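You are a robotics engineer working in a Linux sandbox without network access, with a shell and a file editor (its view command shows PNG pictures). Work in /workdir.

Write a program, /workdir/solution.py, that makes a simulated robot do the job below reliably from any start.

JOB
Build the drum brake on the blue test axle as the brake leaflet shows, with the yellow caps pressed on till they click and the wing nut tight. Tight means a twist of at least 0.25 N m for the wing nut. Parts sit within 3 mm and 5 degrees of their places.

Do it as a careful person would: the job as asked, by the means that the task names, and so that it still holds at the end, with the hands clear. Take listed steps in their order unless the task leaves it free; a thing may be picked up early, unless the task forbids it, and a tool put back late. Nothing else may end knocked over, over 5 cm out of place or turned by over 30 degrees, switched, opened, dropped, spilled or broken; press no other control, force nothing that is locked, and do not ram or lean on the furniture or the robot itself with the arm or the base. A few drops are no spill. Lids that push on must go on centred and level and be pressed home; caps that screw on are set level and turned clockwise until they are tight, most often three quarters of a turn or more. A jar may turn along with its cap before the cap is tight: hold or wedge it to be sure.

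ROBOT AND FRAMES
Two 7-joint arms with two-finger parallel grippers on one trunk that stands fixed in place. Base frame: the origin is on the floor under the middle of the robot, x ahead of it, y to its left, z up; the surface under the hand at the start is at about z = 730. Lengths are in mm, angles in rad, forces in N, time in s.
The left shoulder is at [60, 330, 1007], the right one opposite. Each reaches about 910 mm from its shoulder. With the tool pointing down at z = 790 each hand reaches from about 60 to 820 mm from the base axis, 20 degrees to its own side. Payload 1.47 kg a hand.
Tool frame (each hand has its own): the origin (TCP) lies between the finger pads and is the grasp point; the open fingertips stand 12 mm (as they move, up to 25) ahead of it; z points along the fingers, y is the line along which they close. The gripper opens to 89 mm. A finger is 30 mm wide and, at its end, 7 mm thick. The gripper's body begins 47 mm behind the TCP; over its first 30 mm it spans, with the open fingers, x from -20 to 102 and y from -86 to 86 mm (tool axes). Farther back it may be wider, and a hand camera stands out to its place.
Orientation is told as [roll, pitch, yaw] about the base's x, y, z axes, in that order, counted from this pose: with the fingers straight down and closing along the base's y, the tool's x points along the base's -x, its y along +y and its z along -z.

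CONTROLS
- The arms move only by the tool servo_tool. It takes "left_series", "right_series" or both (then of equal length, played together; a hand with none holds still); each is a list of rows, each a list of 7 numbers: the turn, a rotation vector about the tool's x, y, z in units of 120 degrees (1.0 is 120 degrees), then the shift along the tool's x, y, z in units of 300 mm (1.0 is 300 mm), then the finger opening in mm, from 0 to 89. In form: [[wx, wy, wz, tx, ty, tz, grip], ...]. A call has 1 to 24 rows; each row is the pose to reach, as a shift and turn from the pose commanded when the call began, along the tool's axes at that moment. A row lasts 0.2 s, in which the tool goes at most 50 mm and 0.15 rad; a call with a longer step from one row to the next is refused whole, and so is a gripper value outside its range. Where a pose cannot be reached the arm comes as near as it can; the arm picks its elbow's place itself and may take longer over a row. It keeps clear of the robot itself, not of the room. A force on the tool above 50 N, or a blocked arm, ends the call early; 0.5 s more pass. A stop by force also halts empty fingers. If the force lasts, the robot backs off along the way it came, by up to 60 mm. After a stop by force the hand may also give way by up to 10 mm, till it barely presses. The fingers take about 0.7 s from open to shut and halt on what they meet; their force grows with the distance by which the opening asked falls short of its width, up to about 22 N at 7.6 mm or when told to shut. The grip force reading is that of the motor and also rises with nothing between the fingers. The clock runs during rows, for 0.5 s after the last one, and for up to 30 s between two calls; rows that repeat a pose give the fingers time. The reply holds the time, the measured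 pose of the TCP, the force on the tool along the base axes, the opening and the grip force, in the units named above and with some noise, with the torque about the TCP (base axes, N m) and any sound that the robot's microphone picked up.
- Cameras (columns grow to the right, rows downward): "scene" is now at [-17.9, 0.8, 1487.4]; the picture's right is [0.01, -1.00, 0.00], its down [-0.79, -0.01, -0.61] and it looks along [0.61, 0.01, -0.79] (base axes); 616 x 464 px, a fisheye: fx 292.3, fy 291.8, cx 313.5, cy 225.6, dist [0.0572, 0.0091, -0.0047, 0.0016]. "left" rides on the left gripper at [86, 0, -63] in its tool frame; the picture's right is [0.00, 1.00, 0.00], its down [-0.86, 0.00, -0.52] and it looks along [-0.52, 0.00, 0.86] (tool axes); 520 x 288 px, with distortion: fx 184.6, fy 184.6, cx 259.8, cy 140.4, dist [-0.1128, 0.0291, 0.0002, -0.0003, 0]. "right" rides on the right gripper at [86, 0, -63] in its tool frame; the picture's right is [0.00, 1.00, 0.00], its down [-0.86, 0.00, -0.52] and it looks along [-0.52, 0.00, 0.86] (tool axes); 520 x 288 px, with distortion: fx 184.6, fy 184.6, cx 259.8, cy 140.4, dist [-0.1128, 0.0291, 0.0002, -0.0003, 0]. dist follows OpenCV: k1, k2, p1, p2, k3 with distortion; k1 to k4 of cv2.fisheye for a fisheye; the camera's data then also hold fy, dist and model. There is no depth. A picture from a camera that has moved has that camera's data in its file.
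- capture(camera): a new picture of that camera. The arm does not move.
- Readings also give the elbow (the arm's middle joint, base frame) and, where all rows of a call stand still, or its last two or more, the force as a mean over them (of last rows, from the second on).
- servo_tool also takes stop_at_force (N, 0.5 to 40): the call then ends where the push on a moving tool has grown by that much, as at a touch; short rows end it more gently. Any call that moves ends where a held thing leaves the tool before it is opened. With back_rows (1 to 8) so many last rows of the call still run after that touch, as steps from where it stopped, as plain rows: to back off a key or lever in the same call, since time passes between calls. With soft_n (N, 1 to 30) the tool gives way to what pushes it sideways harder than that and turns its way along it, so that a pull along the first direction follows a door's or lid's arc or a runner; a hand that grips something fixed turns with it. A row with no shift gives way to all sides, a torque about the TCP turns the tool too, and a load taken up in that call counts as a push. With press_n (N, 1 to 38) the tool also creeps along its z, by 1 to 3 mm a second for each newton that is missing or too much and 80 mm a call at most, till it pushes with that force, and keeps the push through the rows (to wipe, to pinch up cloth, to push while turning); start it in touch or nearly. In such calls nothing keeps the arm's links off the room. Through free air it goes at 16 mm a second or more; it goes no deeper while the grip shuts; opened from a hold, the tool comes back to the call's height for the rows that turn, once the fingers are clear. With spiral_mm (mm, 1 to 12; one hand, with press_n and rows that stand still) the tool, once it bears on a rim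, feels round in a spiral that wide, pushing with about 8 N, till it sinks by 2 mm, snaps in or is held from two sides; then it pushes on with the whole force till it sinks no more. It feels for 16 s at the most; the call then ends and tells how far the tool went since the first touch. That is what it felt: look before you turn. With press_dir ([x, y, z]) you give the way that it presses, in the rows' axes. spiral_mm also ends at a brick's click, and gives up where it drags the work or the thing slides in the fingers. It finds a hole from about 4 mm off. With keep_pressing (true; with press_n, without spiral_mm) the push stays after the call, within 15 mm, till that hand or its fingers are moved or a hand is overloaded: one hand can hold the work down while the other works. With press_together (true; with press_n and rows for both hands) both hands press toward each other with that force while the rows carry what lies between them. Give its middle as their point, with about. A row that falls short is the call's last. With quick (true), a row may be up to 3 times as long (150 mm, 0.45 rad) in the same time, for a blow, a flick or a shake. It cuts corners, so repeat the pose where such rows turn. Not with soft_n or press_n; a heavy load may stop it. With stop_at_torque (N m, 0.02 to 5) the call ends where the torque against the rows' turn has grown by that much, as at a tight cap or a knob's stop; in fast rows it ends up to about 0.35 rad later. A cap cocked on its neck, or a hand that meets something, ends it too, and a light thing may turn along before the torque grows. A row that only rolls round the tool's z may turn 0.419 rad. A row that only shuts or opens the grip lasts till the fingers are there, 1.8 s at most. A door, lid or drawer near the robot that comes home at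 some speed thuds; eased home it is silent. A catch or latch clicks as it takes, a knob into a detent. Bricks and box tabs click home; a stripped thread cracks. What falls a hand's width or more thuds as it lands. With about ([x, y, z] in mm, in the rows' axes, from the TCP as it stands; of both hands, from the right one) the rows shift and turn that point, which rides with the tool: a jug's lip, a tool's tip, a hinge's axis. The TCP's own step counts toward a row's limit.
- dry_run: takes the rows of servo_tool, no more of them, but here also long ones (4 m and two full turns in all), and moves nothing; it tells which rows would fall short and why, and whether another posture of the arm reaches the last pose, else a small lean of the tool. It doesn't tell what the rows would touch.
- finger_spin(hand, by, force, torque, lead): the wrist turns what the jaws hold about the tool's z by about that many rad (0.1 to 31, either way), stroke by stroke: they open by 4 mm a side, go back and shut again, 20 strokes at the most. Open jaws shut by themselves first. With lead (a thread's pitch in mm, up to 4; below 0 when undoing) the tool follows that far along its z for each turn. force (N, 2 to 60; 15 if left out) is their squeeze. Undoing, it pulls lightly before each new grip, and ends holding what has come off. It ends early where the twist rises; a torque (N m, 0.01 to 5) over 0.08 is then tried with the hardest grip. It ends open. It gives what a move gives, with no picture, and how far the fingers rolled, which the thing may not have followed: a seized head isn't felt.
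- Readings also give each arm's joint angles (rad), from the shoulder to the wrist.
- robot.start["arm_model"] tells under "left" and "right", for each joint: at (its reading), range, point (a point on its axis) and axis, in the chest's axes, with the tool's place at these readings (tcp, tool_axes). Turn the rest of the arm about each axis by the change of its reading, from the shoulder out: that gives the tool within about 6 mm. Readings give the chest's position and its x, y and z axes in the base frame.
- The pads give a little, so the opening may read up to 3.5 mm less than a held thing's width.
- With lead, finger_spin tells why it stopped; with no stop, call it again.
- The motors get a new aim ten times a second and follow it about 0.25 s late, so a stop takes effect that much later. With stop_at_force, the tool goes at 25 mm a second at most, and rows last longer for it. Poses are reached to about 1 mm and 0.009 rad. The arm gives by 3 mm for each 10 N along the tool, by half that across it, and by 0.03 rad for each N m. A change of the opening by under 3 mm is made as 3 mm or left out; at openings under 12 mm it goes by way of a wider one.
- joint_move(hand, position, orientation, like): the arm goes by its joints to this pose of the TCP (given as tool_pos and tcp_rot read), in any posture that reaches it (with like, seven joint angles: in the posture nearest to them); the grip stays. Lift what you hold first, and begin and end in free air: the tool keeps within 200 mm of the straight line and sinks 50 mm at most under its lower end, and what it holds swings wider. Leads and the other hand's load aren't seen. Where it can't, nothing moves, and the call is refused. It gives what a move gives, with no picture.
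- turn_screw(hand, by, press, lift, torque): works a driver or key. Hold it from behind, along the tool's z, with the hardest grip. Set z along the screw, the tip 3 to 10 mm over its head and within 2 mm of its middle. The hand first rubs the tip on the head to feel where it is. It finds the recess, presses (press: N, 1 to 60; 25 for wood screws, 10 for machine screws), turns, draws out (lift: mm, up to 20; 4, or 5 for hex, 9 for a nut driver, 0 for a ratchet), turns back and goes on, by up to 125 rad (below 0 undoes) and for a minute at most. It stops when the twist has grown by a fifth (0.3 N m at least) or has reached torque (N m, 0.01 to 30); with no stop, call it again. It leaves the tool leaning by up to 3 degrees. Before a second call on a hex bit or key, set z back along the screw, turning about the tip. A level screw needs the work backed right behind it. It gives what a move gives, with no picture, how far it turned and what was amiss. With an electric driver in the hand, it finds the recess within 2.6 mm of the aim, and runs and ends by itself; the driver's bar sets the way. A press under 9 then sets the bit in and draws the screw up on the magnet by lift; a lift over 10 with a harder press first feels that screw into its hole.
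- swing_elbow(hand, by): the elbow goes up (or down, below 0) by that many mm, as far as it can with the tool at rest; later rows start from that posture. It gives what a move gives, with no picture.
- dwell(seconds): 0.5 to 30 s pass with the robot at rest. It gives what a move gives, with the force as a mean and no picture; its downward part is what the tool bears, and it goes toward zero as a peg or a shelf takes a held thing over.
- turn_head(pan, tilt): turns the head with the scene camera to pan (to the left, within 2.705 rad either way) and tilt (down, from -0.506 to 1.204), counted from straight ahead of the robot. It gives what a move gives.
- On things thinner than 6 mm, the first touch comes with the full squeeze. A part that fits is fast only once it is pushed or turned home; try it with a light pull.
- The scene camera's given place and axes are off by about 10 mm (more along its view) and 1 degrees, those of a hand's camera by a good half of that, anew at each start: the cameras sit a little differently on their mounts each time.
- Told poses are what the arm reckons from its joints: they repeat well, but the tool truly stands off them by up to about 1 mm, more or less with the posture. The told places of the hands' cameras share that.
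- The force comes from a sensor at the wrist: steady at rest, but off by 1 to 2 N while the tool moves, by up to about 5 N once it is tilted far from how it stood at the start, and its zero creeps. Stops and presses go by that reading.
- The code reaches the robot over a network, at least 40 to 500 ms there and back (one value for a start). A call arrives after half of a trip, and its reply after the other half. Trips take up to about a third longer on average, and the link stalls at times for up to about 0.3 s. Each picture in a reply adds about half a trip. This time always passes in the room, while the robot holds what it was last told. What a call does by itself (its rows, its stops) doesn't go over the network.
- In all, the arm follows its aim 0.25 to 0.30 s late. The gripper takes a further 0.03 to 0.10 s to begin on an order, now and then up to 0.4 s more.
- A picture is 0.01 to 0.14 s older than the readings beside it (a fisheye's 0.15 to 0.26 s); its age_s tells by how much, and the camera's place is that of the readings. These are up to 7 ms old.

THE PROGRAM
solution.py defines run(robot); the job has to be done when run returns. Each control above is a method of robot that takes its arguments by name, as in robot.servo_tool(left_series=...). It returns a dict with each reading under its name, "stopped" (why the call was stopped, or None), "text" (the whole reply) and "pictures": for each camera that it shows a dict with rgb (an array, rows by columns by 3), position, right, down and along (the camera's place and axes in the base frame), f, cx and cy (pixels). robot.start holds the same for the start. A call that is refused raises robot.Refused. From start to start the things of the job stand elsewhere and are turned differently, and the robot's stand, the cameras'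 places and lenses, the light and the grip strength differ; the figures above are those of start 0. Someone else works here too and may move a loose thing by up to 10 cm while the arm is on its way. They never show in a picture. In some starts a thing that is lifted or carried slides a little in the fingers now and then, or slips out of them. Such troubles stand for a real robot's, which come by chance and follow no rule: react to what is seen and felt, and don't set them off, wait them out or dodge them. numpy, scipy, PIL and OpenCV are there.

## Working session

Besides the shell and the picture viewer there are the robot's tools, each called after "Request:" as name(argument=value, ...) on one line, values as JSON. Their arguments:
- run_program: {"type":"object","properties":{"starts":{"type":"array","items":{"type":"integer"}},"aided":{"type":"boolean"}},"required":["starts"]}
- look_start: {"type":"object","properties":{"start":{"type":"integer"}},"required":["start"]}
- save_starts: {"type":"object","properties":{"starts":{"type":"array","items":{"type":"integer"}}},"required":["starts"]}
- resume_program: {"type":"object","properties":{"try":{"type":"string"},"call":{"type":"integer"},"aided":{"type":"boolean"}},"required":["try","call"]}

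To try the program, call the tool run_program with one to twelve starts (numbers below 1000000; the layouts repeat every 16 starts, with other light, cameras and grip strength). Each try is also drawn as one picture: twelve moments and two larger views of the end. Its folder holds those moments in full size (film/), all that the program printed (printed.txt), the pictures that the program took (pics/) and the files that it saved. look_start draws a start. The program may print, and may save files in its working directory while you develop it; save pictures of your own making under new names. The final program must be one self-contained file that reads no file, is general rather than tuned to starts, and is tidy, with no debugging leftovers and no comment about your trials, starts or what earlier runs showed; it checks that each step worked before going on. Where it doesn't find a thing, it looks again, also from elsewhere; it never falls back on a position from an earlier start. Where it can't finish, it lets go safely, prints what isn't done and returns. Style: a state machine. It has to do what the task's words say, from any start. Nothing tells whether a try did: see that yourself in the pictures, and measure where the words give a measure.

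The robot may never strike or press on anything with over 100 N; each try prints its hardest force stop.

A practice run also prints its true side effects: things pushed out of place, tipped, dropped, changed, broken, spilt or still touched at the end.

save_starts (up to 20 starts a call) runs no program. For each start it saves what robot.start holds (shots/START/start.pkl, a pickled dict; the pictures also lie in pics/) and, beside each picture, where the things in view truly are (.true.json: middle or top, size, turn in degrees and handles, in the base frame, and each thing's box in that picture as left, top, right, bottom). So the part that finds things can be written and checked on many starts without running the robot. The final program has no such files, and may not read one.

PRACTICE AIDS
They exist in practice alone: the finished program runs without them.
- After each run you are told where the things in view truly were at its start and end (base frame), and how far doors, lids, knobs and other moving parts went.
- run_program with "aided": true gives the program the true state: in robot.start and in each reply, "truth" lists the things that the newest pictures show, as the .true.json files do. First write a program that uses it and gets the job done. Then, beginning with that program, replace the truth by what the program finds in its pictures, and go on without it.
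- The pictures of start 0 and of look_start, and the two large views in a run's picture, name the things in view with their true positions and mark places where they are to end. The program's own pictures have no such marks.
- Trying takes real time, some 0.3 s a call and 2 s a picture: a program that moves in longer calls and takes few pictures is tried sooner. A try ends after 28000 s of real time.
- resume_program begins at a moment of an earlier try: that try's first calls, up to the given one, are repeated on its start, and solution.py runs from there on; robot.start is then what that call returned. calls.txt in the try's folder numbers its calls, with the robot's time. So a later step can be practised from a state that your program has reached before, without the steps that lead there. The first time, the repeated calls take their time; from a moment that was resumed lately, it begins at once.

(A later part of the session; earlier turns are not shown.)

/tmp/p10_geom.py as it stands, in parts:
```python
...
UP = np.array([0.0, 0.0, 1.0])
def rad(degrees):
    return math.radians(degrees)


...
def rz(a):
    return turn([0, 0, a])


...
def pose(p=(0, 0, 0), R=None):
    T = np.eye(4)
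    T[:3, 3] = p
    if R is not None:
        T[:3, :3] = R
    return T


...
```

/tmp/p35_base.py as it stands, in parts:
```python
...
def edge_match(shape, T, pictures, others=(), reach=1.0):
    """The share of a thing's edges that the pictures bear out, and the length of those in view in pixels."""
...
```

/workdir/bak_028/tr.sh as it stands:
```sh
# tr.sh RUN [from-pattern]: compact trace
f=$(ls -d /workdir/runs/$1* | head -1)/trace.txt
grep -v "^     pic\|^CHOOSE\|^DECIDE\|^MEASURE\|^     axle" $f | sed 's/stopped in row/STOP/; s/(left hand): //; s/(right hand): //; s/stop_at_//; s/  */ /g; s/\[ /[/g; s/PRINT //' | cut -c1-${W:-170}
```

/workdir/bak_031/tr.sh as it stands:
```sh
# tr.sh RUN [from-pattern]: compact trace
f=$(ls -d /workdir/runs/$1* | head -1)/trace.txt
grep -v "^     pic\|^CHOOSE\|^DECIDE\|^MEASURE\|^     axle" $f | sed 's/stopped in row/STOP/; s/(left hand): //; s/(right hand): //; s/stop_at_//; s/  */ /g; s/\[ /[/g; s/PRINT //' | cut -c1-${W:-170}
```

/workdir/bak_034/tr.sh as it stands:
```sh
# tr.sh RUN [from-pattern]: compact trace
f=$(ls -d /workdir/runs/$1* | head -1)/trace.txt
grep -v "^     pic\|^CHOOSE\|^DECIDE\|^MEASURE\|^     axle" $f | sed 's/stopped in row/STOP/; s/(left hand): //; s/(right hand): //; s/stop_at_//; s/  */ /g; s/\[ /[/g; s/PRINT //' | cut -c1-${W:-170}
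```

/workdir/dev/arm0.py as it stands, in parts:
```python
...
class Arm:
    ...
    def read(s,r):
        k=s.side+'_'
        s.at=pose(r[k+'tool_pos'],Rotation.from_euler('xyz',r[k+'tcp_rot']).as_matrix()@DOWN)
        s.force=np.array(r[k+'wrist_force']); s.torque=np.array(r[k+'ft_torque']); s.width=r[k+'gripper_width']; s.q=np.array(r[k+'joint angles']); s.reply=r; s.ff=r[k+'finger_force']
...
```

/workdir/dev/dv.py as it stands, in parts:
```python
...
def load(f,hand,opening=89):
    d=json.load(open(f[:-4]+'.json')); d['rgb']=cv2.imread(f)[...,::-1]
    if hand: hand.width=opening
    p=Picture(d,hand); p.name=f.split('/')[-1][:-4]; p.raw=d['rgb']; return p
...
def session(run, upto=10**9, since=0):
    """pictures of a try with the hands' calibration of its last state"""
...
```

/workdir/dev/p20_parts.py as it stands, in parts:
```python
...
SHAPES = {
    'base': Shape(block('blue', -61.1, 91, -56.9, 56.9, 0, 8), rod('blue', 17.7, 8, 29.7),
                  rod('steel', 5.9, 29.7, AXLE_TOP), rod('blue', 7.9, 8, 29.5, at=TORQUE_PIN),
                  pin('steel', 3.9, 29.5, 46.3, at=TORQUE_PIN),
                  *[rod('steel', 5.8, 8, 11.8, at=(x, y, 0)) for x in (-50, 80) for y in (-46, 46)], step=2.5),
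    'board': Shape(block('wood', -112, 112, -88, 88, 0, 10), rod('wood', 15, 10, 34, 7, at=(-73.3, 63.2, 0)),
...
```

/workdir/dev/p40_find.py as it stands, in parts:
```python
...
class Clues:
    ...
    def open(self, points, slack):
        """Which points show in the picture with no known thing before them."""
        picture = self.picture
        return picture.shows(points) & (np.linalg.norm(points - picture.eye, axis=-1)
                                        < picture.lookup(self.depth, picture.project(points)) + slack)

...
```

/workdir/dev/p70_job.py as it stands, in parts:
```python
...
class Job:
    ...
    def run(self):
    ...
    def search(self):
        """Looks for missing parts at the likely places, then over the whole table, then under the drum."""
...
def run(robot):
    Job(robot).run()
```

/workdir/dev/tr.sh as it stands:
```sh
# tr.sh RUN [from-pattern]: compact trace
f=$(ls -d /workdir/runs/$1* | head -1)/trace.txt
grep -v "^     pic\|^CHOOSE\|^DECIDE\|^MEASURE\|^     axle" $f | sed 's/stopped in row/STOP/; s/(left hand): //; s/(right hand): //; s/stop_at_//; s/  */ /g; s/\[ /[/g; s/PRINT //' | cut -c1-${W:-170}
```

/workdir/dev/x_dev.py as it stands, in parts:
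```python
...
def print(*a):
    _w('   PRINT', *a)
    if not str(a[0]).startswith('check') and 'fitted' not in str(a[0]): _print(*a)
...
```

```bash
cd /workdir/dev; cat p40_find.py
```

```text
# ---------------------------------------------------------------------------
# The table top, and finding parts on it.
# ---------------------------------------------------------------------------

def disc(cells):
    return cv2.getStructuringElement(cv2.MORPH_ELLIPSE, (2 * cells + 1,) * 2)


def level_grid(low, high, step):
    return np.dstack(np.meshgrid(*[np.arange(a, b + 0.01, step) for a, b in zip(low, high)], indexing='ij'))


def at_height(xy, z):
    return np.concatenate([xy, np.full((*xy.shape[:-1], 1), z)], -1)


class Ground:
    """A map of the table top, with the leaflet and whatever else stands on it that is no part of the job."""
    CELL = 4.0

    def __init__(self, pictures, axle):
        self.low = axle[:2, 3] - [340, 540]
        self.xy = level_grid(self.low, axle[:2, 3] + [420, 540], self.CELL)
        points = at_height(self.xy, TABLE)
        seen, plain, redness, white = np.zeros((4, *points.shape[:2]))
        for picture in pictures:
            shown = picture.shows(points) & (unit(picture.eye - points)[..., 2] > 0.6)
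            red, blue, bright = np.moveaxis(picture.lookup(picture.colours(), picture.project(points)), 2, 0)
            wood = shown & (np.hypot(red - 0.02, blue) < 0.11) & (bright > -0.9)
            seen += shown
            plain += wood
            redness += wood * (RUDDY[0] * red + RUDDY[1] * blue)
            white += shown & (np.hypot(red + 0.13, blue - 0.25) < 0.08) & (bright > -0.1)
        bare = cv2.morphologyEx((plain > 0.25 * seen).astype(np.uint8), cv2.MORPH_OPEN, disc(2))
        self.bare, self.redness = bare.astype(float), bare * redness / np.maximum(plain, 1)
        self.table = self.rectangle(plain > 0.8 * seen)
        behind = (self.xy[..., 0] > axle[0, 3] + 120) & self.table.any(0)
        solid = (self.table | behind) & (bare == 0) & (np.linalg.norm(self.xy - axle[:2, 3], axis=2) > 112)
        labels = ndimage.label(cv2.morphologyEx(solid.astype(np.uint8), cv2.MORPH_OPEN, disc(2)))[0]
        self.heights = np.zeros(bare.shape)
        for number, box in enumerate(ndimage.find_objects(labels), 1):
            patch = labels == number
            if max(span.stop - span.start for span in box) * self.CELL > 200:
                paper = white[patch].sum() > 0.2 * seen[patch].sum() or not self.table[patch].all() and behind[patch].all()
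                ramp = np.minimum(270, 15 + 1.8 * self.CELL * np.cumsum(patch, 0))
                self.heights[patch] = ramp[patch] if paper else 80
        self.clutter = np.c_[self.xy.reshape(-1, 2), TABLE + self.heights.ravel()][self.heights.ravel() > 0]
        self.clear = ndimage.distance_transform_edt(self.table & (self.heights == 0)) * self.CELL
        self.foreign = ndimage.binary_dilation(self.heights > 0, iterations=2)

    @staticmethod
    def rectangle(mask):
        """The rectangle round the bulk of a mask."""
        labels = ndimage.label(ndimage.binary_opening(mask, disc(2)))[0]
        sizes = np.bincount(labels[labels > 0])
        bulk = sizes[labels] > 0.2 * sizes.max()
        bulk &= np.outer(*[count > 0.15 * count.max() for count in (bulk.sum(1), bulk.sum(0))])
        corners = cv2.boxPoints(cv2.minAreaRect(np.argwhere(bulk)[:, ::-1].astype(np.int32)))
        return cv2.fillConvexPoly(np.zeros(mask.shape, np.uint8), np.rint(corners).astype(np.int32), 1) > 0

    def lookup(self, layer, points):
        cells = np.clip(np.rint((points[..., :2] - self.low) / self.CELL).astype(int), 0, np.array(layer.shape) - 1)
        return layer[cells[..., 0], cells[..., 1]]


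def find_board(ground, pictures, others):
    """The parts board is a little redder than the table round it."""
    def mean_over(mask):
        total, count = (cv2.filter2D(layer, -1, mask / mask.sum(), borderType=cv2.BORDER_CONSTANT)
                        for layer in (ground.redness, ground.bare))
        return np.where(count > 0.45, total / np.maximum(count, 0.01), np.nan)

    board, guesses = SHAPES['board'], []
    for yaw in np.radians(np.arange(0, 180, 5)):
        beyond = (np.abs(level_grid((-180, -180), (180, 180), ground.CELL) @ rz(yaw)[:2, :2]) - board.high[:2]).max(2)
        contrast = np.nan_to_num(mean_over((beyond < 0) & (beyond > -30)) - mean_over((beyond > 0) & (beyond < 30)))
        guesses.append((contrast.max(), pose([*ground.xy.reshape(-1, 2)[contrast.argmax()], TABLE], rz(yaw))))
    guess = max(guesses, key=lambda entry: entry[0])[1]
    views = best_views(pictures, guess[:3, 3], 6)
    found = [fit(board, guess @ pose(R=rz(a)), views, LEVEL * [9, 9, 1, 1, 1, 0.1], others, (7, 5, 4, 3, 2, 1.5)) for a in (0, PI)]
    found += [T @ pose(R=rz(PI)) for T in found]
    match, T = max(((edge_match(board, T, views, others)[0], T) for T in found), key=lambda entry: entry[0])
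    return T if match > 0.25 else None


def best_views(pictures, point, most):
    """The nearest pictures that show a point."""
    ring = point + 12 * np.array([[0, 0, 0], [1, 0, 0], [-1, 0, 0], [0, 1, 0], [0, -1, 0]])
    return sorted((picture for picture in pictures if picture.shows(ring).all()),
                  key=lambda picture: np.linalg.norm(picture.eye - point))[:most]


@cache
def pixel_rays(size, focal, centre, dist):
    pixels = np.dstack(np.meshgrid(np.arange(size[0]), np.arange(size[1]))).astype(np.float32)
    flat = cv2.undistortPoints(((pixels - centre) / focal).reshape(-1, 1, 2), np.eye(3), np.array(dist))
    return at_height(flat.reshape(pixels.shape), 1).astype(np.float32)


GREYS = [1, 2]
FAMILIES = [GREYS, [3, 4], [5]]


class Clues:
    """What a picture shows beyond the things that are known."""
    FAR = 4000.0

    def __init__(self, picture, things, ground):
        self.picture = picture
        keys = np.full(picture.rgb.shape[:2], self.FAR * 8, np.float32)
        for shape, T in things:
            points, normals, tones = shape.skin
            world = apply(T, points)
            shown = picture.shows(world) & (((picture.eye - world) * (normals @ T[:3, :3].T)).sum(1) > 0)
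            if shown.any():
                distance, own = np.linalg.norm(world[shown] - picture.eye, axis=1), np.full_like(keys, self.FAR * 8)
                np.minimum.at(own, tuple(np.rint(picture.project(world[shown])).astype(int).T[::-1]),
                              (np.rint(distance) * 8 + tones[shown]).astype(np.float32))
                gap = 1.3 * shape.step * picture.focal[0] / np.percentile(distance, 25)
                keys = np.minimum(keys, cv2.erode(own, disc(math.ceil(0.6 * gap))))
        self.depth, labels = np.divmod(keys.astype(np.int16), 8)
        rays = pixel_rays(*map(tuple, (picture.size, picture.focal, picture.centre, picture.dist))) @ picture.camera[:3, :3].T
        floor = picture.eye + rays * ((TABLE - picture.eye[2]) / np.minimum(rays[..., 2:], -0.05))
        tones, behind = picture.tones, self.depth == self.FAR
        self.murky = behind & (ground.lookup(ground.clear, floor) < 6)
        usual = np.where(self.murky, tones[GREYS].max(0), -20)
        present = np.array([cv2.dilate((labels == tone).view(np.uint8), disc(2)) > 0 for tone in range(len(TONES))])
        present[GREYS] |= present[-1] & present[0]
        usual = np.maximum(usual, np.where(present, tones, -20).max(0))
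        self.valid = picture.unmasked & ~(behind & ground.lookup(ground.foreign, floor))
        self.maps = np.concatenate([np.clip(tones - usual, -25, 25), picture.contrasts]) * self.valid
        best = np.maximum(tones.max(0) - 10, usual + 7)
        self.odd = np.dstack([(tones[family].max(0) > best) & self.valid for family in FAMILIES])
        known = np.zeros((BINS, *keys.shape), np.uint8)
        for shape, T in things:
            points, tangents, real = shape.lines(apply(inv(T), picture.eye))
            real &= self.open(apply(T, points), 5)
            pixels, normals, _ = picture.across(T, points[real], tangents[real])
            known[(bin_of(normals), *np.rint(pixels).astype(int).T[::-1])] = 1
        old = np.array([cv2.dilate(layer, disc(2)) for layer in known | np.roll(known, 1, 0) | np.roll(known, -1, 0)]) > 0
        self.maps[len(TONES):][old] = 0
        self.old = np.packbits(old, 0, 'little')[0]

    def open(self, points, slack):
        """Which points show in the picture with no known thing before them."""
        picture = self.picture
        return picture.shows(points) & (np.linalg.norm(points - picture.eye, axis=-1)
                                        < picture.lookup(self.depth, picture.project(points)) + slack)

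    def scan(self, shape, turns, places):
        """A rough score for each turn of a shape with its middle at each of the places, which lie close together."""
        picture, centre = self.picture, places.mean(0)
        shifts = np.rint(picture.project(places) - picture.project(centre)).astype(int)
        middle = np.rint(picture.project(centre)).astype(int)
        reach = np.abs(picture.project(centre + shape.radius * np.vstack([np.eye(3), -np.eye(3)])) - middle).max()
        half = int(1.5 * reach + np.abs(shifts).max() + 2)
        pixels = middle + level_grid((-half, -half), (half, half), 1).astype(int).swapaxes(0, 1)
        inside = np.clip(pixels, 0, picture.size - 1)
        window = self.maps[:, inside[..., 1], inside[..., 0]].astype(np.float32)
        window *= picture.lookup(self.depth, pixels) > np.linalg.norm(centre - picture.eye) - shape.radius - 12
        side, scores = 2 * half + 1, []
        offsets, which = np.unique(shifts @ [1, side], return_inverse=True)
        for R in turns:
            points, tangents, lengths, spots, tones, areas = shape.aspect((picture.eye - centre) @ R)
            T = pose(centre, R)
            edge, normals, _ = picture.across(T, points, tangents)
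            cells = np.rint(np.vstack([edge, picture.project(apply(T, spots))])).astype(int) - middle + half
            index = np.r_[len(TONES) + bin_of(normals), tones] * side * side + cells @ [1, side]
            scores.append(np.float32(np.r_[lengths, areas] / 10) @ window.take(index[:, None] + offsets, mode='clip'))
        return np.array(scores)[:, which]

    def weigh(self, shape, T):
        """The score of one pose, and the most that it could be."""
        picture, T = self.picture, T @ pose(shape.middle)
        points, tangents, lengths, spots, tones, areas = shape.aspect(apply(inv(T), picture.eye))
        pixels, normals, _ = picture.across(T, points, tangents)
        offset, weight = picture.nearest_edges(pixels, normals, 1.5)
        u, v = np.clip(np.rint(pixels).astype(int), 0, picture.size - 1).T
        lengths = lengths * (self.open(apply(T, points), 6) & self.valid[v, u] & (self.old[v, u] >> bin_of(normals) & 1 == 0))
        u, v = np.clip(np.rint(picture.project(apply(T, spots))).astype(int), 0, picture.size - 1).T
        areas = areas * (self.open(apply(T, spots), 6) & self.valid[v, u])
        met = lengths @ (weight / (1 + offset ** 4))
        return np.array([EDGE_WORTH * (met - 0.35 * lengths.sum()) + areas @ self.maps[tones, v, u] / 10, met, lengths.sum()])


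def grounded(shape, T, things):
    """The pose of a part that rests close to a level face, put right down on it."""
    points = apply(T, shape.points)
    bottom = points[:, 2].min()
    feet, levels = points[points[:, 2] < bottom + 0.4, :2], [TABLE] if bottom < TABLE + 3.5 else []
    for other, at in things:
        faces = apply(at, other.skin[0][other.skin[1] @ at[2, :3] > 0.999])
        faces = faces[(np.abs(faces[:, 2] - bottom - 0.5) < 4) & (np.linalg.norm(faces[:, :2] - feet.mean(0), axis=1) < shape.radius)]
        levels += list(faces[np.linalg.norm(faces[:, None, :2] - feet, axis=2).min(1) < 2.5, 2])
    return shifted(T, UP * (np.median(levels) - bottom)) if levels else T


class Find(namedtuple('Find', 'score match kind T')):
    @property
    def convincing(self):
        return self.match > 0.42 and self.score > 12 * self.kind.shape.radius

    @property
    def certain(self):
        return self.match > (0.72 if self.kind.large else 0.62)

    @property
    def merit(self):
        return max(self.score, 0) * self.match


class Finder:
    """Tells where parts lie, from a set of pictures."""
    LEVELS = TABLE + np.array([3, 8, 13, 19, 26, 34, 41, 50, 59, 68, 80, 93])

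    def __init__(self, pictures, things, ground):
        self.pictures, self.things, self.ground = pictures, things, ground
        self.known = np.vstack([apply(T, shape.skin[0]) for shape, T in things])
        self.clues = cache(lambda picture: Clues(picture, things, ground))

    def clouds(self, low, high):
        """Clouds of points in a stretch of the table that most views show as something new, each with its tones."""
        xy = level_grid(low, high, 3.0)
        points = np.stack([at_height(xy, z) for z in self.LEVELS], 2)
        under = np.full(xy.shape[:2], TABLE)
        cells = np.rint((self.known[:, :2] - low) / 3).astype(int)
        inside = ((cells >= 0) & (cells < under.shape)).all(1)
        np.maximum.at(under, tuple(cells[inside].T), self.known[inside, 2])
        over = ndimage.binary_dilation(self.ground.table, iterations=6) & ~self.ground.foreign
        room = self.ground.lookup(over, xy)[..., None] & (self.LEVELS < ndimage.maximum_filter(under, 7)[..., None] + 42)
        seen, odd = np.zeros((2, *room.shape, len(FAMILIES)))
        for picture in self.pictures:
            near = room & (np.linalg.norm(xy - picture.eye[:2], axis=2) < 0.95 * (picture.eye[2] - TABLE))[..., None]
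            if near.any():
                clues, pixels = self.clues(picture), picture.project(points[near])
                shown = (clues.open(points[near], 3) & picture.lookup(clues.valid, pixels))[:, None]
                seen[near] += shown & ~np.outer(picture.lookup(clues.murky, pixels), [family is GREYS for family in FAMILIES])
                odd[near] += shown & picture.lookup(clues.odd, pixels)
        found = []
        for family, filled in zip(FAMILIES, np.moveaxis((odd >= 2) & (odd > 0.6 * seen), 3, 0)):
            labels = ndimage.label(ndimage.binary_dilation(filled.any(2)))[0]
            found += [(points[filled & (labels == number)[..., None]], family) for number in range(1, labels.max() + 1)]
        return sorted((entry for entry in found if len(entry[0]) >= 8), key=lambda entry: -len(entry[0]))

    def judge(self, kind, T, views, others):
        """Scores a pose, after raising it out of whatever it has sunk into."""
        T = shifted(T, UP * max(0, (grounded(kind.shape, T, others) - T)[2, 3] - 1))
        score, met, length = sum(self.clues(view).weigh(kind.shape, T) for view in views)
        return Find(score / len(views), met / max(length, 30), kind, T)

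    def refine(self, kind, T, views, reaches=(4, 3, 2, 1.5)):
        """Fits a pose in all ways, then lays the part down level if it rests nearly so."""
        shape = kind.shape
        others = [(other, at) for other, at in self.things
                  if np.linalg.norm(apply(at, other.middle) - apply(T, shape.middle)) < other.radius + shape.radius + 40]
        T = fit(shape, T, views, [3, 3, 3, 0.15, 0.15, 0.15], others, reaches)
        free = self.judge(kind, T, views, others)
        R = kind.levelled(T[:3, :3])
        if np.abs((shape.skin[0] - shape.middle) @ (R - T[:3, :3]).T).max() > 6:
            return free
        T = fit(shape, pose(apply(T, shape.middle) - R @ shape.middle, R), views, [2, 2, 2, 1e-4, 1e-4, 0.1], others, (2, 1.5))
        level = self.judge(kind, T, views, others)
        return level if level.score > free.score - 0.06 * abs(free.score) else free

    def tip(self, kind, T, views):
        """Tips a rough pose for as long as that fits better, as the part may lean on something."""
        shape = kind.shape
        R, middle = T[:3, :3], apply(T, shape.middle)
        angle = min(0.25, 5 / shape.radius)
        for _ in range(4):
            turns = [R] + [turn(sign * angle * axis) @ R for axis in np.eye(3) for sign in (-1, 1)]
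            places = middle + np.mgrid[-3:3.1:1.5, -3:3.1:1.5, -3:3.1:1.5].reshape(3, -1).T
            scores = sum(self.clues(view).scan(shape, turns, places) for view in views)
            scores[1:] -= 0.02 * abs(scores.max())
            best, place = np.unravel_index(scores.argmax(), scores.shape)
            R, middle = turns[best], places[place]
            if best == 0:
                break
        return pose(middle - R @ shape.middle, R)

    def search(self, kind, low, high, rests, views=None):
        """The best pose for a part whose middle lies between two corners."""
        shape, trials = kind.shape, []
        tiles = np.maximum(1, np.rint((high - low)[:2] / 40)).astype(int)
        size = (high - low)[:2] / tiles
        for tile in np.ndindex(*tiles):
            xy = level_grid(low[:2] + size * tile, low[:2] + size * tile + size, 2.2 + shape.radius / 40).reshape(-1, 2)
            under = self.known[np.linalg.norm(self.known[:, :2] - xy.mean(0), axis=1) < size.max() / 2 + 0.6 * shape.radius, 2]
            for rest in rests:
                turns, depth = kind.headings(rest), kind.depth(rest)
                floors = np.arange(TABLE, min(under.max(initial=TABLE) + 2, max(high[2] - depth, TABLE + 1)), 4.0)
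                floors = floors[floors + depth > min(low[2], floors[-1] + depth - 1)]
                places = np.vstack([at_height(xy, floor + depth) for floor in floors])
                shown = views or best_views(self.pictures, places.mean(0), 4)
                if shown:
                    scores = sum(self.clues(view).scan(shape, turns, places) for view in shown) / len(shown)
                    for k in np.argsort(-scores.max(1))[:3]:
                        trials.append((scores[k].max(), pose(places[scores[k].argmax()] - turns[k] @ shape.middle, turns[k])))
        trials, chosen = sorted(trials, key=lambda trial: -trial[0]), []
        for score, T in trials:
            if len(chosen) < 3 and score > 0.7 * max(trials[0][0], 1) and all(kind.apart(T, other) > 8 for other in chosen):
                chosen.append(T)
        finds = [self.refine(kind, self.tip(kind, T, shown), shown) for T in chosen
                 for shown in [views or best_views(self.pictures, apply(T, shape.middle), 4)] if shown]
        return max(finds, key=lambda find: find.score, default=None)

    def near(self, kind, T):
        """The best pose for a part that is believed to lie about so."""
        middle, finds = apply(T, kind.shape.middle), [self.refine(kind, T, self.pictures)]
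        if not (kind.large and finds[0].certain):
            finds += [self.search(kind, middle - 7, middle + 7, [rest], self.pictures) for rest in kind.rests]
        return max(filter(None, finds), key=lambda find: find.merit)

    def explain(self, cloud, kinds):
        """The likeliest part in a cloud.  Small kinds wait while a large one may be in it."""
        low, high = cloud.min(0), cloud.max(0)
        span, finds = np.linalg.norm((high - low)[:2]), []
        kinds = [kind for kind in kinds if span > 0.8 * kind.shape.radius - 8
                 and len(cloud) > np.sort(kind.shape.high - kind.shape.low)[1:].prod() / 40]
        kinds = [kind for kind in kinds if kind.large and span > 80] or kinds
        for rests in (slice(1), slice(1, None)):
            for kind in kinds:
                play = np.maximum((high - low) / 2 - 0.6 * kind.shape.radius, 6 + 0.15 * kind.shape.radius)
                finds.append(self.search(kind, (low + high) / 2 - play, (low + high) / 2 + play, kind.rests[rests]))
            finds = sorted(filter(None, finds), key=lambda find: -find.merit)
            if finds and finds[0].kind.large and finds[0].match > 0.62:
                break
        return finds
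```

```bash
cd /workdir/dev; W=190 sh tr.sh 039_start322 | grep -v "^ cloud\|swing_elbow\|joint_move" | awk '/^INSPECT.* link/{f=1} f' | sed -n 1,95p; grep "axle \[" /workdir/runs/039_start322/trace.txt | tail -9 | head -3; grep " pic " /workdir/runs/039_start322/trace.txt | awk '$2>650 && $2<700' | tr '\n' ' '
```

```text
INSPECT #615 t862 cpu119 link 
 near link score 1589 match 0.63 moved 1.3 [477.8 -214.3 748.2][0. -0. 92.]
 plan right cost 0.69 w 43 open 57 53 fall 2.3 tool [0. 0. 21.4][0. 0. 90.] goal None
PICK #638 t898 cpu121 link [1.18 0.29 -0.49]
 held w 42.8 grasp err [-0.46 0. 0.09 0. 0. 0. ]
EXTRACT #655 t916 cpu122 link 
INSERT #655 t916 cpu122 link 
 #657 {} 16 [-0.5 42.5 104.3] F [0.1 0.2 -0.4] M [-30. 0. -10.] w 42.4 
 check held link [0.43 374.57] 0 [0.51 0.49 0.51 0.5 0.52] [-0.01 0.07 0.7 0. 0.06 -0. ]
 #659 {} 2 [-0.5 42.6 104.3] F [-0.1 0.1 -0.3] M [-10. -20. -10.] w 42.4 
 #660 {'force': 6} 2 [-0.3 42.8 101.9] F [0.2 -0.1 0.2] M [0. 30. 10.] w 42.4 
 #661 {'force': 3.5} 8 [-0.6 43. 92.8] F [0.1 0.1 0.3] M [-20. 20. 10.] w 42.4 
 #662 {} 2 [-0.6 43. 92.9] F [0.3 0. 0.4] M [0. 40. 10.] w 42.4 
 #663 {} 2 [-0.7 41.9 93.1] F [0.2 0.1 0.2] M [-10. 30. 10.] w 42.4 
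 #664 {'force': 3.5} 9 [-0.9 42.4 89.2] F [-0.2 -0.1 1. ] M [10. 10. -10.] w 42.4 STOP 8 the force 
 #665 {'press_n': 8, 'spiral_mm': 4} 3 [-1. 43.9 81.6] F [-0.2 0.8 0.9] M [0. -20. 0.] w 38.8 STOP 3 it sank a ): it sank and bears again, or is held from two sides; the commanded pose is no
 #666 {'force': 5} 2 [-1. 44.4 81.4] F [-1.1 -0.1 2.5] M [-70. 30. -20.] w 38.4 
 #667 {} 3 [-0.8 44.3 80.4] F [-0.3 -0.1 0. ] M [0. -40. 0.] w 53.2 
 #668 {} 2 [-0.9 44.3 84.4] F [-0.2 -0.1 -0.2] M [10. -30. -10.] w 53.2 
 #669 {} 2 [-0.7 44. 104.8] F [-0.1 -0.1 -0.3] M [0. -20. 0.] w 53.2 
INSPECT #669 t939 cpu122 link 
 near link score 1059 match 0.59 moved 18.5 [458.5 1.4 787.4][0. -0. 122.2]
 plan right cost 1.50 w 43 open 57 53 fall 0.0 tool [0. 0. 24.][0. 0. 90.] goal None
PICK #688 t965 cpu125 link [1.22 0.3 -0.54]
 pick: the fingers stopped at 33.6 mm
RECOVER #708 t986 cpu125 link [1.13 0.41 -0.46]
AUDIT #713 t995 cpu125 link 
 near cam score 83 match 0.68 moved 2.5 [365.5 -1. 745.3][-4.2 -1. -90.4]
 check audit cam 0.6527480296843133 528.5583441729664 0.6774449236608817
 near spring score 1384 match 0.72 moved 2.6 [388.8 0.6 780.8][0. -0. 88.3]
 check audit spring 0.6018394004557693 1380.9402731742387 0.716122178585485
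 near spring score 1153 match 0.56 moved 1.3 [432.2 -0.1 780.4][-0. 0. -90.5]
 check audit spring 0.5546605009595865 1386.635533028203 0.560421606558942
INSPECT #725 t1011 cpu140 link 
 near link score 831 match 0.62 moved 2.0 [458.9 1.4 787.3][4.1 -2.5 124. ]
 near sleeve score 59 match 0.40 moved 25.4 [462.1 -16.8 795.4][-165.2 69.4 -47.8]
 near nut score 13 match 0.35 moved 36.6 [447.1 -3.1 796.2][-122.7 -2.2 -59.6]
 check rivals [('sleeve', 59, np.float64(0.4)), ('nut', 13, np.float64(0.35))]
 plan left cost 1.87 w 43 open 57 53 fall 0.0 tool [0. 0. 24.][0. 0. -90.] goal None
PICK #746 t1054 cpu144 link [0.4 0.23 0.35]
 #763 {} 3 [-1.9 50.4 84.8] F [0.1 0. 1.9] M [0. 30. 20.] w 34.0 STOP 3 the held t 
 pick: the fingers stopped at 29.3 mm
RECOVER #764 t1074 cpu144 link [0.44 0.39 0.25]
AUDIT #768 t1081 cpu144 link 
 near cam score 123 match 0.45 moved 44.2 [361.9 -17.4 782.9][137.8 71.1 -156.4]
 check audit cam 0.6039174774999431 477.8687995724955 0.4538408581235018
 near spring score 1521 match 0.75 moved 2.6 [388.4 1. 780.8][-0. 0. -91.3]
 check audit spring 0.5814786379403508 1480.348191603051 0.7496493979520812
 near spring score 1325 match 0.67 moved 1.6 [431.4 0.5 780.5][-0. 0. -90.8]
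 check audit spring 0.594255553712866 1484.5935330278003 0.6651548607014038
INSPECT #780 t1098 cpu160 link 
 near link score 1095 match 0.62 moved 1.4 [458.5 1.7 787. ][0. -0. 121.7]
 plan left cost 1.64 w 43 open 57 53 fall 0.0 tool [0. 0. 24.][0. 0. 90.] goal None
PICK #800 t1140 cpu164 link [0.64 0.26 0.08]
 held w 42.8 grasp err [-0.59 0. -0.78 0. 0. 0. ]
EXTRACT #817 t1157 cpu164 link 
INSERT #818 t1159 cpu164 link 
 #820 {} 9 [0.1 41.9 103.6] F [0.3 0.4 -0.6] M [-80. 50. 0.] w 42.8 
 check held link [0.43 402.37] 0 [0.64 0.46 0.49 0.47 0.65] [-0.01 0.28 0.97 0.01 0. -0.01]
 #822 {} 2 [-0. 41.9 103.4] F [0.5 0.6 -0.7] M [-90. 70. 0.] w 42.8 
 #823 {'force': 6} 2 [-0. 41.9 103.4] F [-0.3 -0.3 0.2] M [30. -40. 0.] w 42.8 
 #824 {'force': 3.5} 8 [0.3 41.9 93.3] F [-0.3 -0.6 -0.1] M [90. -40. 0.] w 42.8 
 #825 {} 2 [0.4 42. 93.4] F [-0.4 -0.5 0.1] M [70. -40. 0.] w 42.8 
 #826 {'force': 3.5} 9 [0.3 41.9 86.3] F [0. 0.2 0. ] M [-40. -20. 0.] w 42.8 
 #827 {'force': 7} 3 [0.4 42. 82. ] F [0.1 -0.1 0.2] M [20. 0. 0.] w 42.8 
 #828 {'force': 5} 5 [0.7 43. 80.1] F [0.1 0.6 3.8] M [-20. 20. -10.] w 42.8 
 #829 {} 3 [1. 41.7 79.1] F [-0.7 0. 2.7] M [-70. 0. -30.] w 53.2 
 #830 {} 2 [-0. 42.4 82.1] F [0.1 0. 0.1] M [0. 10. 0.] w 53.2 
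 #831 {} 2 [0.1 41.4 104.7] F [0. 0. 0.3] M [10. -10. -10.] w 53.2 
INSPECT #831 t1177 cpu164 link 
 near link score 743 match 0.60 moved 0.9 [451.2 -0.4 787.8][0. -0. 90.5]
CHECK #840 t1192 cpu165 link 
 check link [0.17 -0.27 0.74 0. -0. -3.13]
 link fitted
AUDIT #840 t1192 cpu165 link 
 near cam score 135 match 0.71 moved 1.3 [367.6 0. 746.1][-0. -0. -89.5]
 check audit cam 0.6216123587571597 535.1960622519284 0.7107106381639526
 near spring score 1340 match 0.76 moved 1.9 [387.9 1. 780.6][-0. 0. -91.]
 check audit spring 0.6205881719778384 1424.8765271158763 0.7604511391001036
 near spring score 1104 match 0.57 moved 1.5 [430.8 0.7 780.8][-0. 0. -90.4]
 check audit spring 0.5759467234646646 1381.0001855071614 0.5672776099862452
 near link score 584 match 0.55 moved 0.8 [450.9 -0.3 787.5][-0. 0. -89.9]
 check audit link 0.5632851073440669 1535.3809990112075 0.5518936531377991
INSPECT #852 t1208 cpu178 cap 
 near cap score 887 match 0.82 moved 0.2 [515.5 -36.1 729.9][-0. 0. 14.2]
 plan right cost 0.01 w 14.6 open 28.6 24.6 fall 0.0 tool [0. 0. 27.6][0. 0. 180.] goal None
PICK #876 t1259 cpu182 cap [0.28 0.28 0.45]
 held w 14.8 grasp err [0.42 0.04 0.37 0. -0. 0. ]
EXTRACT #893 t1277 cpu182 cap 
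INSERT #893 t1277 cpu182 cap 
 #895 {} 11 [13.1 41.6 108.7] F [0.1 -0.1 -0.4] M [30. 20. 0.] w 14.8 
 check held cap [0.59 62.6 ] 4 [0.62 0.52 0.66 0.59 0.72] [-0.03 -0.05 -0.05 0. -0.22 0. ]
 #897 {} 2 [13.2 41.7 108.6] F [0.5 0.1 -0.3] M [-10. 70. 0.] w 14.8 
 #898 {'force': 3.5} 8 [13. 40.9 98.9] F [-0.3 -0.1 -0.2] M [10. -40. 0.] w 14.8 
 #899 {} 2 [12.9 41. 99.1] F [-0.3 0. -0.2] M [0. -40. 0.] w 14.8 
     axle [409.4   0.  730.1][  0.    0.  -89.8] seat [ 0.4 41.8 57. ][-0.   0.  -0.5]
     axle [409.8  -0.1 729.5][  0.    0.  -89.9] seat [13.4 41.8 60. ][-0.   0.  -0.5]
     axle [410.4  -0.1 729.8][  0.    0.  -90.1] seat [-13.1  41.4  60. ][-0.   0.   0.2]
     pic 658 right      pic 672 right      pic 675 right      pic 678 right      pic 681 right      pic 684 right      pic 687 right      pic 691 right      pic 694 right      pic 697 right 
```

```bash
cd /workdir/dev; cat > st1.py <<'E'
import glob,re,sys,collections
rows=collections.defaultdict(list)
for f in sorted(glob.glob('/workdir/runs/03[4569]_*/trace.txt')+glob.glob('/workdir/runs/04[1-9]_*/trace.txt')+glob.glob('/workdir/runs/05*/trace.txt')):
    L=open(f).read().split('\n'); plan=None; run=f.split('/')[3]
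    for i,l in enumerate(L):
        if l.startswith('     plan'): plan=l
        m=re.match(r'INSERT #(\d+) \S+ \S+ (.*?) *$',l)
        if m and plan:
            nxt=[x.split()[0] for x in L[i+1:i+400] if x[:1].isupper() and x.split()[0] not in('DROP_ON','PRESS','FASTEN')][:2]
            w=re.search(r' w (\S+)',plan).group(1)
            rows[(m.group(2),w)].append((run[4:].replace('start','')+'#'+m.group(1),'ok' if nxt==['INSPECT','CHECK'] else '/'.join(nxt)))
for k,v in sorted(rows.items()):
    print(k,len(v),'ok',sum(x[1]=='ok' for x in v),[x[0]+':'+x[1].replace('INSPECT/','')[:7] for x in v if x[1]!='ok'])
E
python3 st1.py
```

```text
('cam', '19.4') 3 ok 3 []
('cam', '7.6') 40 ok 26 ['298#409:RECOVER', '326#320:RECOVER', '326#394:RECOVER', '326#467:RECOVER', '326#532:RECOVER', '326#602:RECOVER', '326#674:RECOVER', '326#745:RECOVER', '326#821:RECOVER', '326#887:RECOVER', '326#954:RECOVER', '326#1026:RECOVER', '326#1097:RECOVER', '326#1163:RECOVER']
('cap', '14.6') 54 ok 52 ['291#804:DECIDE', '343#881:DECIDE']
('drum', '29.8') 31 ok 18 ['291#1035:DECIDE', '293#871:DECIDE', '298#1215:DECIDE', '298#1315:DECIDE', '302#827:DECIDE', '307#947:DECIDE', '312#863:DECIDE', '329#914:DECIDE', '333#1666:DECIDE', '322#1100:DECIDE', '326#1092:DECIDE', '332#1125:DECIDE', '340#1214:DECIDE']
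('leading shoe', '9.7') 31 ok 29 ['335#393:LOSE/SE', '342#448:LOSE/SE']
('link', '17') 9 ok 8 ['308#593:RECOVER']
('link', '43') 19 ok 18 ['322#655:DECIDE']
('nut', '22.8') 27 ok 26 ['342#1183:LOSE/SE']
('plate', '27.6') 32 ok 31 ['342#271:LOSE/SE']
('sleeve', '21.8') 26 ok 26 []
('spring', '79') 64 ok 40 ['288#399:TAMP/IN', '288#463:TAMP/IN', '289#434:TAMP/IN', '289#494:TAMP/IN', '291#529:TAMP/IN', '291#676:TAMP/IN', '293#477:TAMP/IN', '293#536:TAMP/IN', '297#563:TAMP/IN', '298#773:TAMP/IN', '298#833:TAMP/IN', '299#900:TAMP/IN', '299#963:TAMP/IN', '302#428:TAMP/IN', '302#526:TAMP/IN', '324#587:DECIDE', '322#525:RECOVER', '326#539:RECOVER', '326#595:RECOVER', '326#651:RECOVER', '333#601:LOSE/SE', '340#452:DECIDE', '343#493:RECOVER', '343#548:RECOVER']
('trailing shoe', '9.7') 37 ok 30 ['299#366:DECIDE', '322#384:LOSE/SE', '322#1007:RECOVER', '333#395:LOSE/SE', '333#517:RECOVER', '333#713:LOSE/SE', '333#780:LOSE/SE']
('washer', '29.6') 27 ok 26 ['291#1151:RECOVER']
```

```bash
cd /workdir/runs; ls 039_start322 | head -20; ls 039_start322/film | head -30; cat 039_start322/printed.txt; tail -5 039_start322/calls.txt; ls /workdir /workdir/pics | head -60
```

```text
calls.txt
film
film.png
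joints.txt
pics
printed.txt
solution.py
states.pkl
trace.txt
00_0s.png
01_47s.png
02_100s.png
03_194s.png
04_309s.png
05_490s.png
06_752s.png
07_929s.png
08_1147s.png
09_1414s.png
10_1743s.png
11_2055s.png
drop_on: the spring has shifted in the fingers
pick: the fingers stopped at 33.6 mm
pick: the fingers stopped at 29.3 mm
wing nut tightened to 0.56 N m
left 0 rss 656 cpu 214 real 1981 16:48
1396 2046.7 s servo_tool
1397 2046.8 s capture
1398 2048.2 s dry_run
1399 2053.8 s servo_tool
1400 2054.7 s servo_tool
/workdir:
__pycache__
bak_028
bak_031
bak_034
dev
pics
runs
shots
solution.py
start0

/workdir/pics:
m.png
m2.png
m3.png
m4.png
ov0.png
ov1.png
ov2.png
ov3.png
```

```bash
cd /workdir/dev; sed -n 60,100p dv.py; cat t15.py; cat t35.py
```

```text
    return H,P[1:]
def session(run, upto=10**9, since=0):
    """pictures of a try with the hands' calibration of its last state"""
    d=glob.glob(f'/workdir/runs/{run}*')[0]; S=pickle.load(open(d+'/states.pkl','rb')); last=S['states'][-1]
    H={s:FakeHand(s,v[0]) for s,v in zip(('left','right'),last['hands'])}
    for h,v in zip(H.values(),last['hands']): h.wood=v[1]
    files=[f for f in sorted(glob.glob(d+'/pics/*.png'),key=lambda f:int(f.split('/')[-1].split('_')[0])) if 'scene' not in f and '/000_' not in f]
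    P=[]
    for f,(n,side,w) in zip(files,S['pics']):
        if since<=n<=upto: p=load(f,H[side],w); p.number=n; p.side=side; P.append(p)
    g=Ground.__new__(Ground); g.__dict__.update(S['ground'] or {})
    return S['states'],H,P,g
# planning from a stored state: t15.py RUN [state index]
from dv import *
class FakeRobot:
    start={f'{s}_{k}':v for s in('left','right') for k,v in dict(tool_pos=[300,0,1000],tcp_rot=[0,0,0],wrist_force=[0,0,0],ft_torque=[0,0,0],gripper_width=89).items()}|{'left_joint angles':[0]*7,'right_joint angles':[0]*7}
def job(run,k=-1):
    S=pickle.load(open(glob.glob(f'/workdir/runs/{run}*')[0]+'/states.pkl','rb')); c=S['states'][k]
    j=Job(FakeRobot()); j.axle,j.board=c['axle'],c['board']
    for p,v in zip(j.parts,c['parts']): p.T=v[1]
    j.done=[j.parts[k] for k in c.get('done', [k for k, v in enumerate(c['parts']) if v[2]])]; j.part=None if c['part'] is None else j.parts[c['part']]
    j.ground=Ground.__new__(Ground); j.ground.__dict__.update(S['ground']); return j
def tell(p,part):
    if not p: return 'None'
    return '%s cost %.2f w %.1f open %.1f fall %.1f lean %.0f -> %s'%(p.hand.side,p.cost,p.grasp.width,p.opening,p.fall,np.degrees(lean(part.T@p.grasp.tool)),'seat' if p.goal is None else desc(p.goal)+' tilt %.0f lean %.0f'%(np.degrees(tilt(p.goal)),np.degrees(lean(p.goal@p.grasp.tool))))
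if __name__=='__main__':
    j=job(sys.argv[1]); part=j.part
    for it in range(4):
        t=time.time(); pl=Planner(part,[(h,0) for h in j.hands],j.obstacles(part),[]); p=pl.to_seat(j.step,j.seat_of(j.step)) or pl.to_table(j.free_spots(part,part.middle))
        print(desc(part.T),tell(p,part),'%.1fs'%(time.time()-t))
        if not p or p.goal is None: break
        R=part.kind.levelled(p.goal[:3,:3]) if tilt(p.goal)<0.7 else p.goal[:3,:3]; part.T=pose(np.r_[apply(p.goal,part.shape.middle)[:2],TABLE+part.kind.depth(R)]-R@part.shape.middle,R)
from t15 import *
for run,calls in (('036_start333',(440,1035)),('036_start322',(546,676,772,869,906,1161))):
  S=pickle.load(open(glob.glob(f'/workdir/runs/{run}*')[0]+'/states.pkl','rb'))['states']
  for k,s in enumerate(S):
    if s['state']=='decide' and s['call'] in calls:
        j=job(run,k); part=j.part
        for it in range(4):
            part.T=grounded(part.shape,part.T,j.things(part)); t=time.time()
            pl=Planner(part,[(h,0) for h in j.hands],j.obstacles(part),[]); p=pl.to_seat(j.step,j.seat_of(j.step)) or pl.to_table(j.free_spots(part,part.middle))
            print(s['call'],desc(part.T),tell(p,part),p and (p.grasp.centre.round(),p.goal is not None and (-p.goal[2,:3]).round(2)),'%.0fs'%(time.time()-t),flush=True)
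            if not p or p.goal is None: break
            R=part.kind.levelled(p.goal[:3,:3]) if tilt(p.goal)<0.7 else p.goal[:3,:3]; part.T=pose(np.r_[apply(p.goal,part.shape.middle)[:2],TABLE+part.kind.depth(R)]-R@part.shape.middle,R)
```

```bash
cd /workdir/dev; cat > t37.py <<'E'
from dv import *
for run in sys.argv[1:]:
    run=run.split('/')[-1]
    S=pickle.load(open(glob.glob(f'/workdir/runs/{run}*')[0]+'/states.pkl','rb'))['states']
    ch=[s for s in S if s['state']=='check']; fa=[s for s in S if s['state']=='fasten']
    if not fa: continue
    ds=[s for s in ch if s['part']==10]
    st,H,P,g=session(run,since=ds[-1]['call']-12); A=S[-1]['axle']; out=[]
    for views in ([p for p in P if p.number<=ds[-1]['call']][-3:],[p for p in P if p.number<fa[0]['call'] and np.linalg.norm(p.eye-A[:3,3]-80*UP)<200][-3:],P[-3:]):
        sh=SHAPES['drum']; oth=[(SHAPES['base'],A)]
        a=max(np.arange(-36,36,1.0),key=lambda a:edge_match(sh,A@pose([0,0,40],rz(rad(a))),views,oth)[0]); out.append(a)
    print(run,out,flush=True)
E
timeout 550 python3 t37.py /workdir/runs/039* /workdir/runs/036* /workdir/runs/035*
```

```text
039_start322 [np.float64(2.0), np.float64(1.0), np.float64(0.0)]
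039_start326 [np.float64(0.0), np.float64(0.0), np.float64(0.0)]
039_start332 [np.float64(0.0), np.float64(0.0), np.float64(0.0)]
039_start333 [np.float64(0.0), np.float64(0.0), np.float64(0.0)]
039_start340 [np.float64(0.0), np.float64(-2.0), np.float64(0.0)]
039_start342 [np.float64(0.0), np.float64(0.0), np.float64(0.0)]
039_start343 [np.float64(1.0), np.float64(-1.0), np.float64(0.0)]
036_start322 [np.float64(-1.0), np.float64(-2.0), np.float64(-2.0)]
036_start328 [np.float64(0.0), np.float64(0.0), np.float64(0.0)]
036_start329 [np.float64(0.0), np.float64(0.0), np.float64(0.0)]
036_start333 [np.float64(0.0), np.float64(0.0), np.float64(0.0)]
036_start335 [np.float64(1.0), np.float64(1.0), np.float64(0.0)]
035_start306 [np.float64(0.0), np.float64(0.0), np.float64(0.0)]
035_start307 [np.float64(0.0), np.float64(0.0), np.float64(0.0)]
035_start308 [np.float64(0.0), np.float64(0.0), np.float64(-1.0)]
035_start311 [np.float64(0.0), np.float64(0.0), np.float64(1.0)]
035_start312 [np.float64(0.0), np.float64(1.0), np.float64(1.0)]
035_start314 [np.float64(0.0), np.float64(0.0), np.float64(0.0)]
035_start315 [np.float64(1.0), np.float64(1.0), np.float64(1.0)]
```

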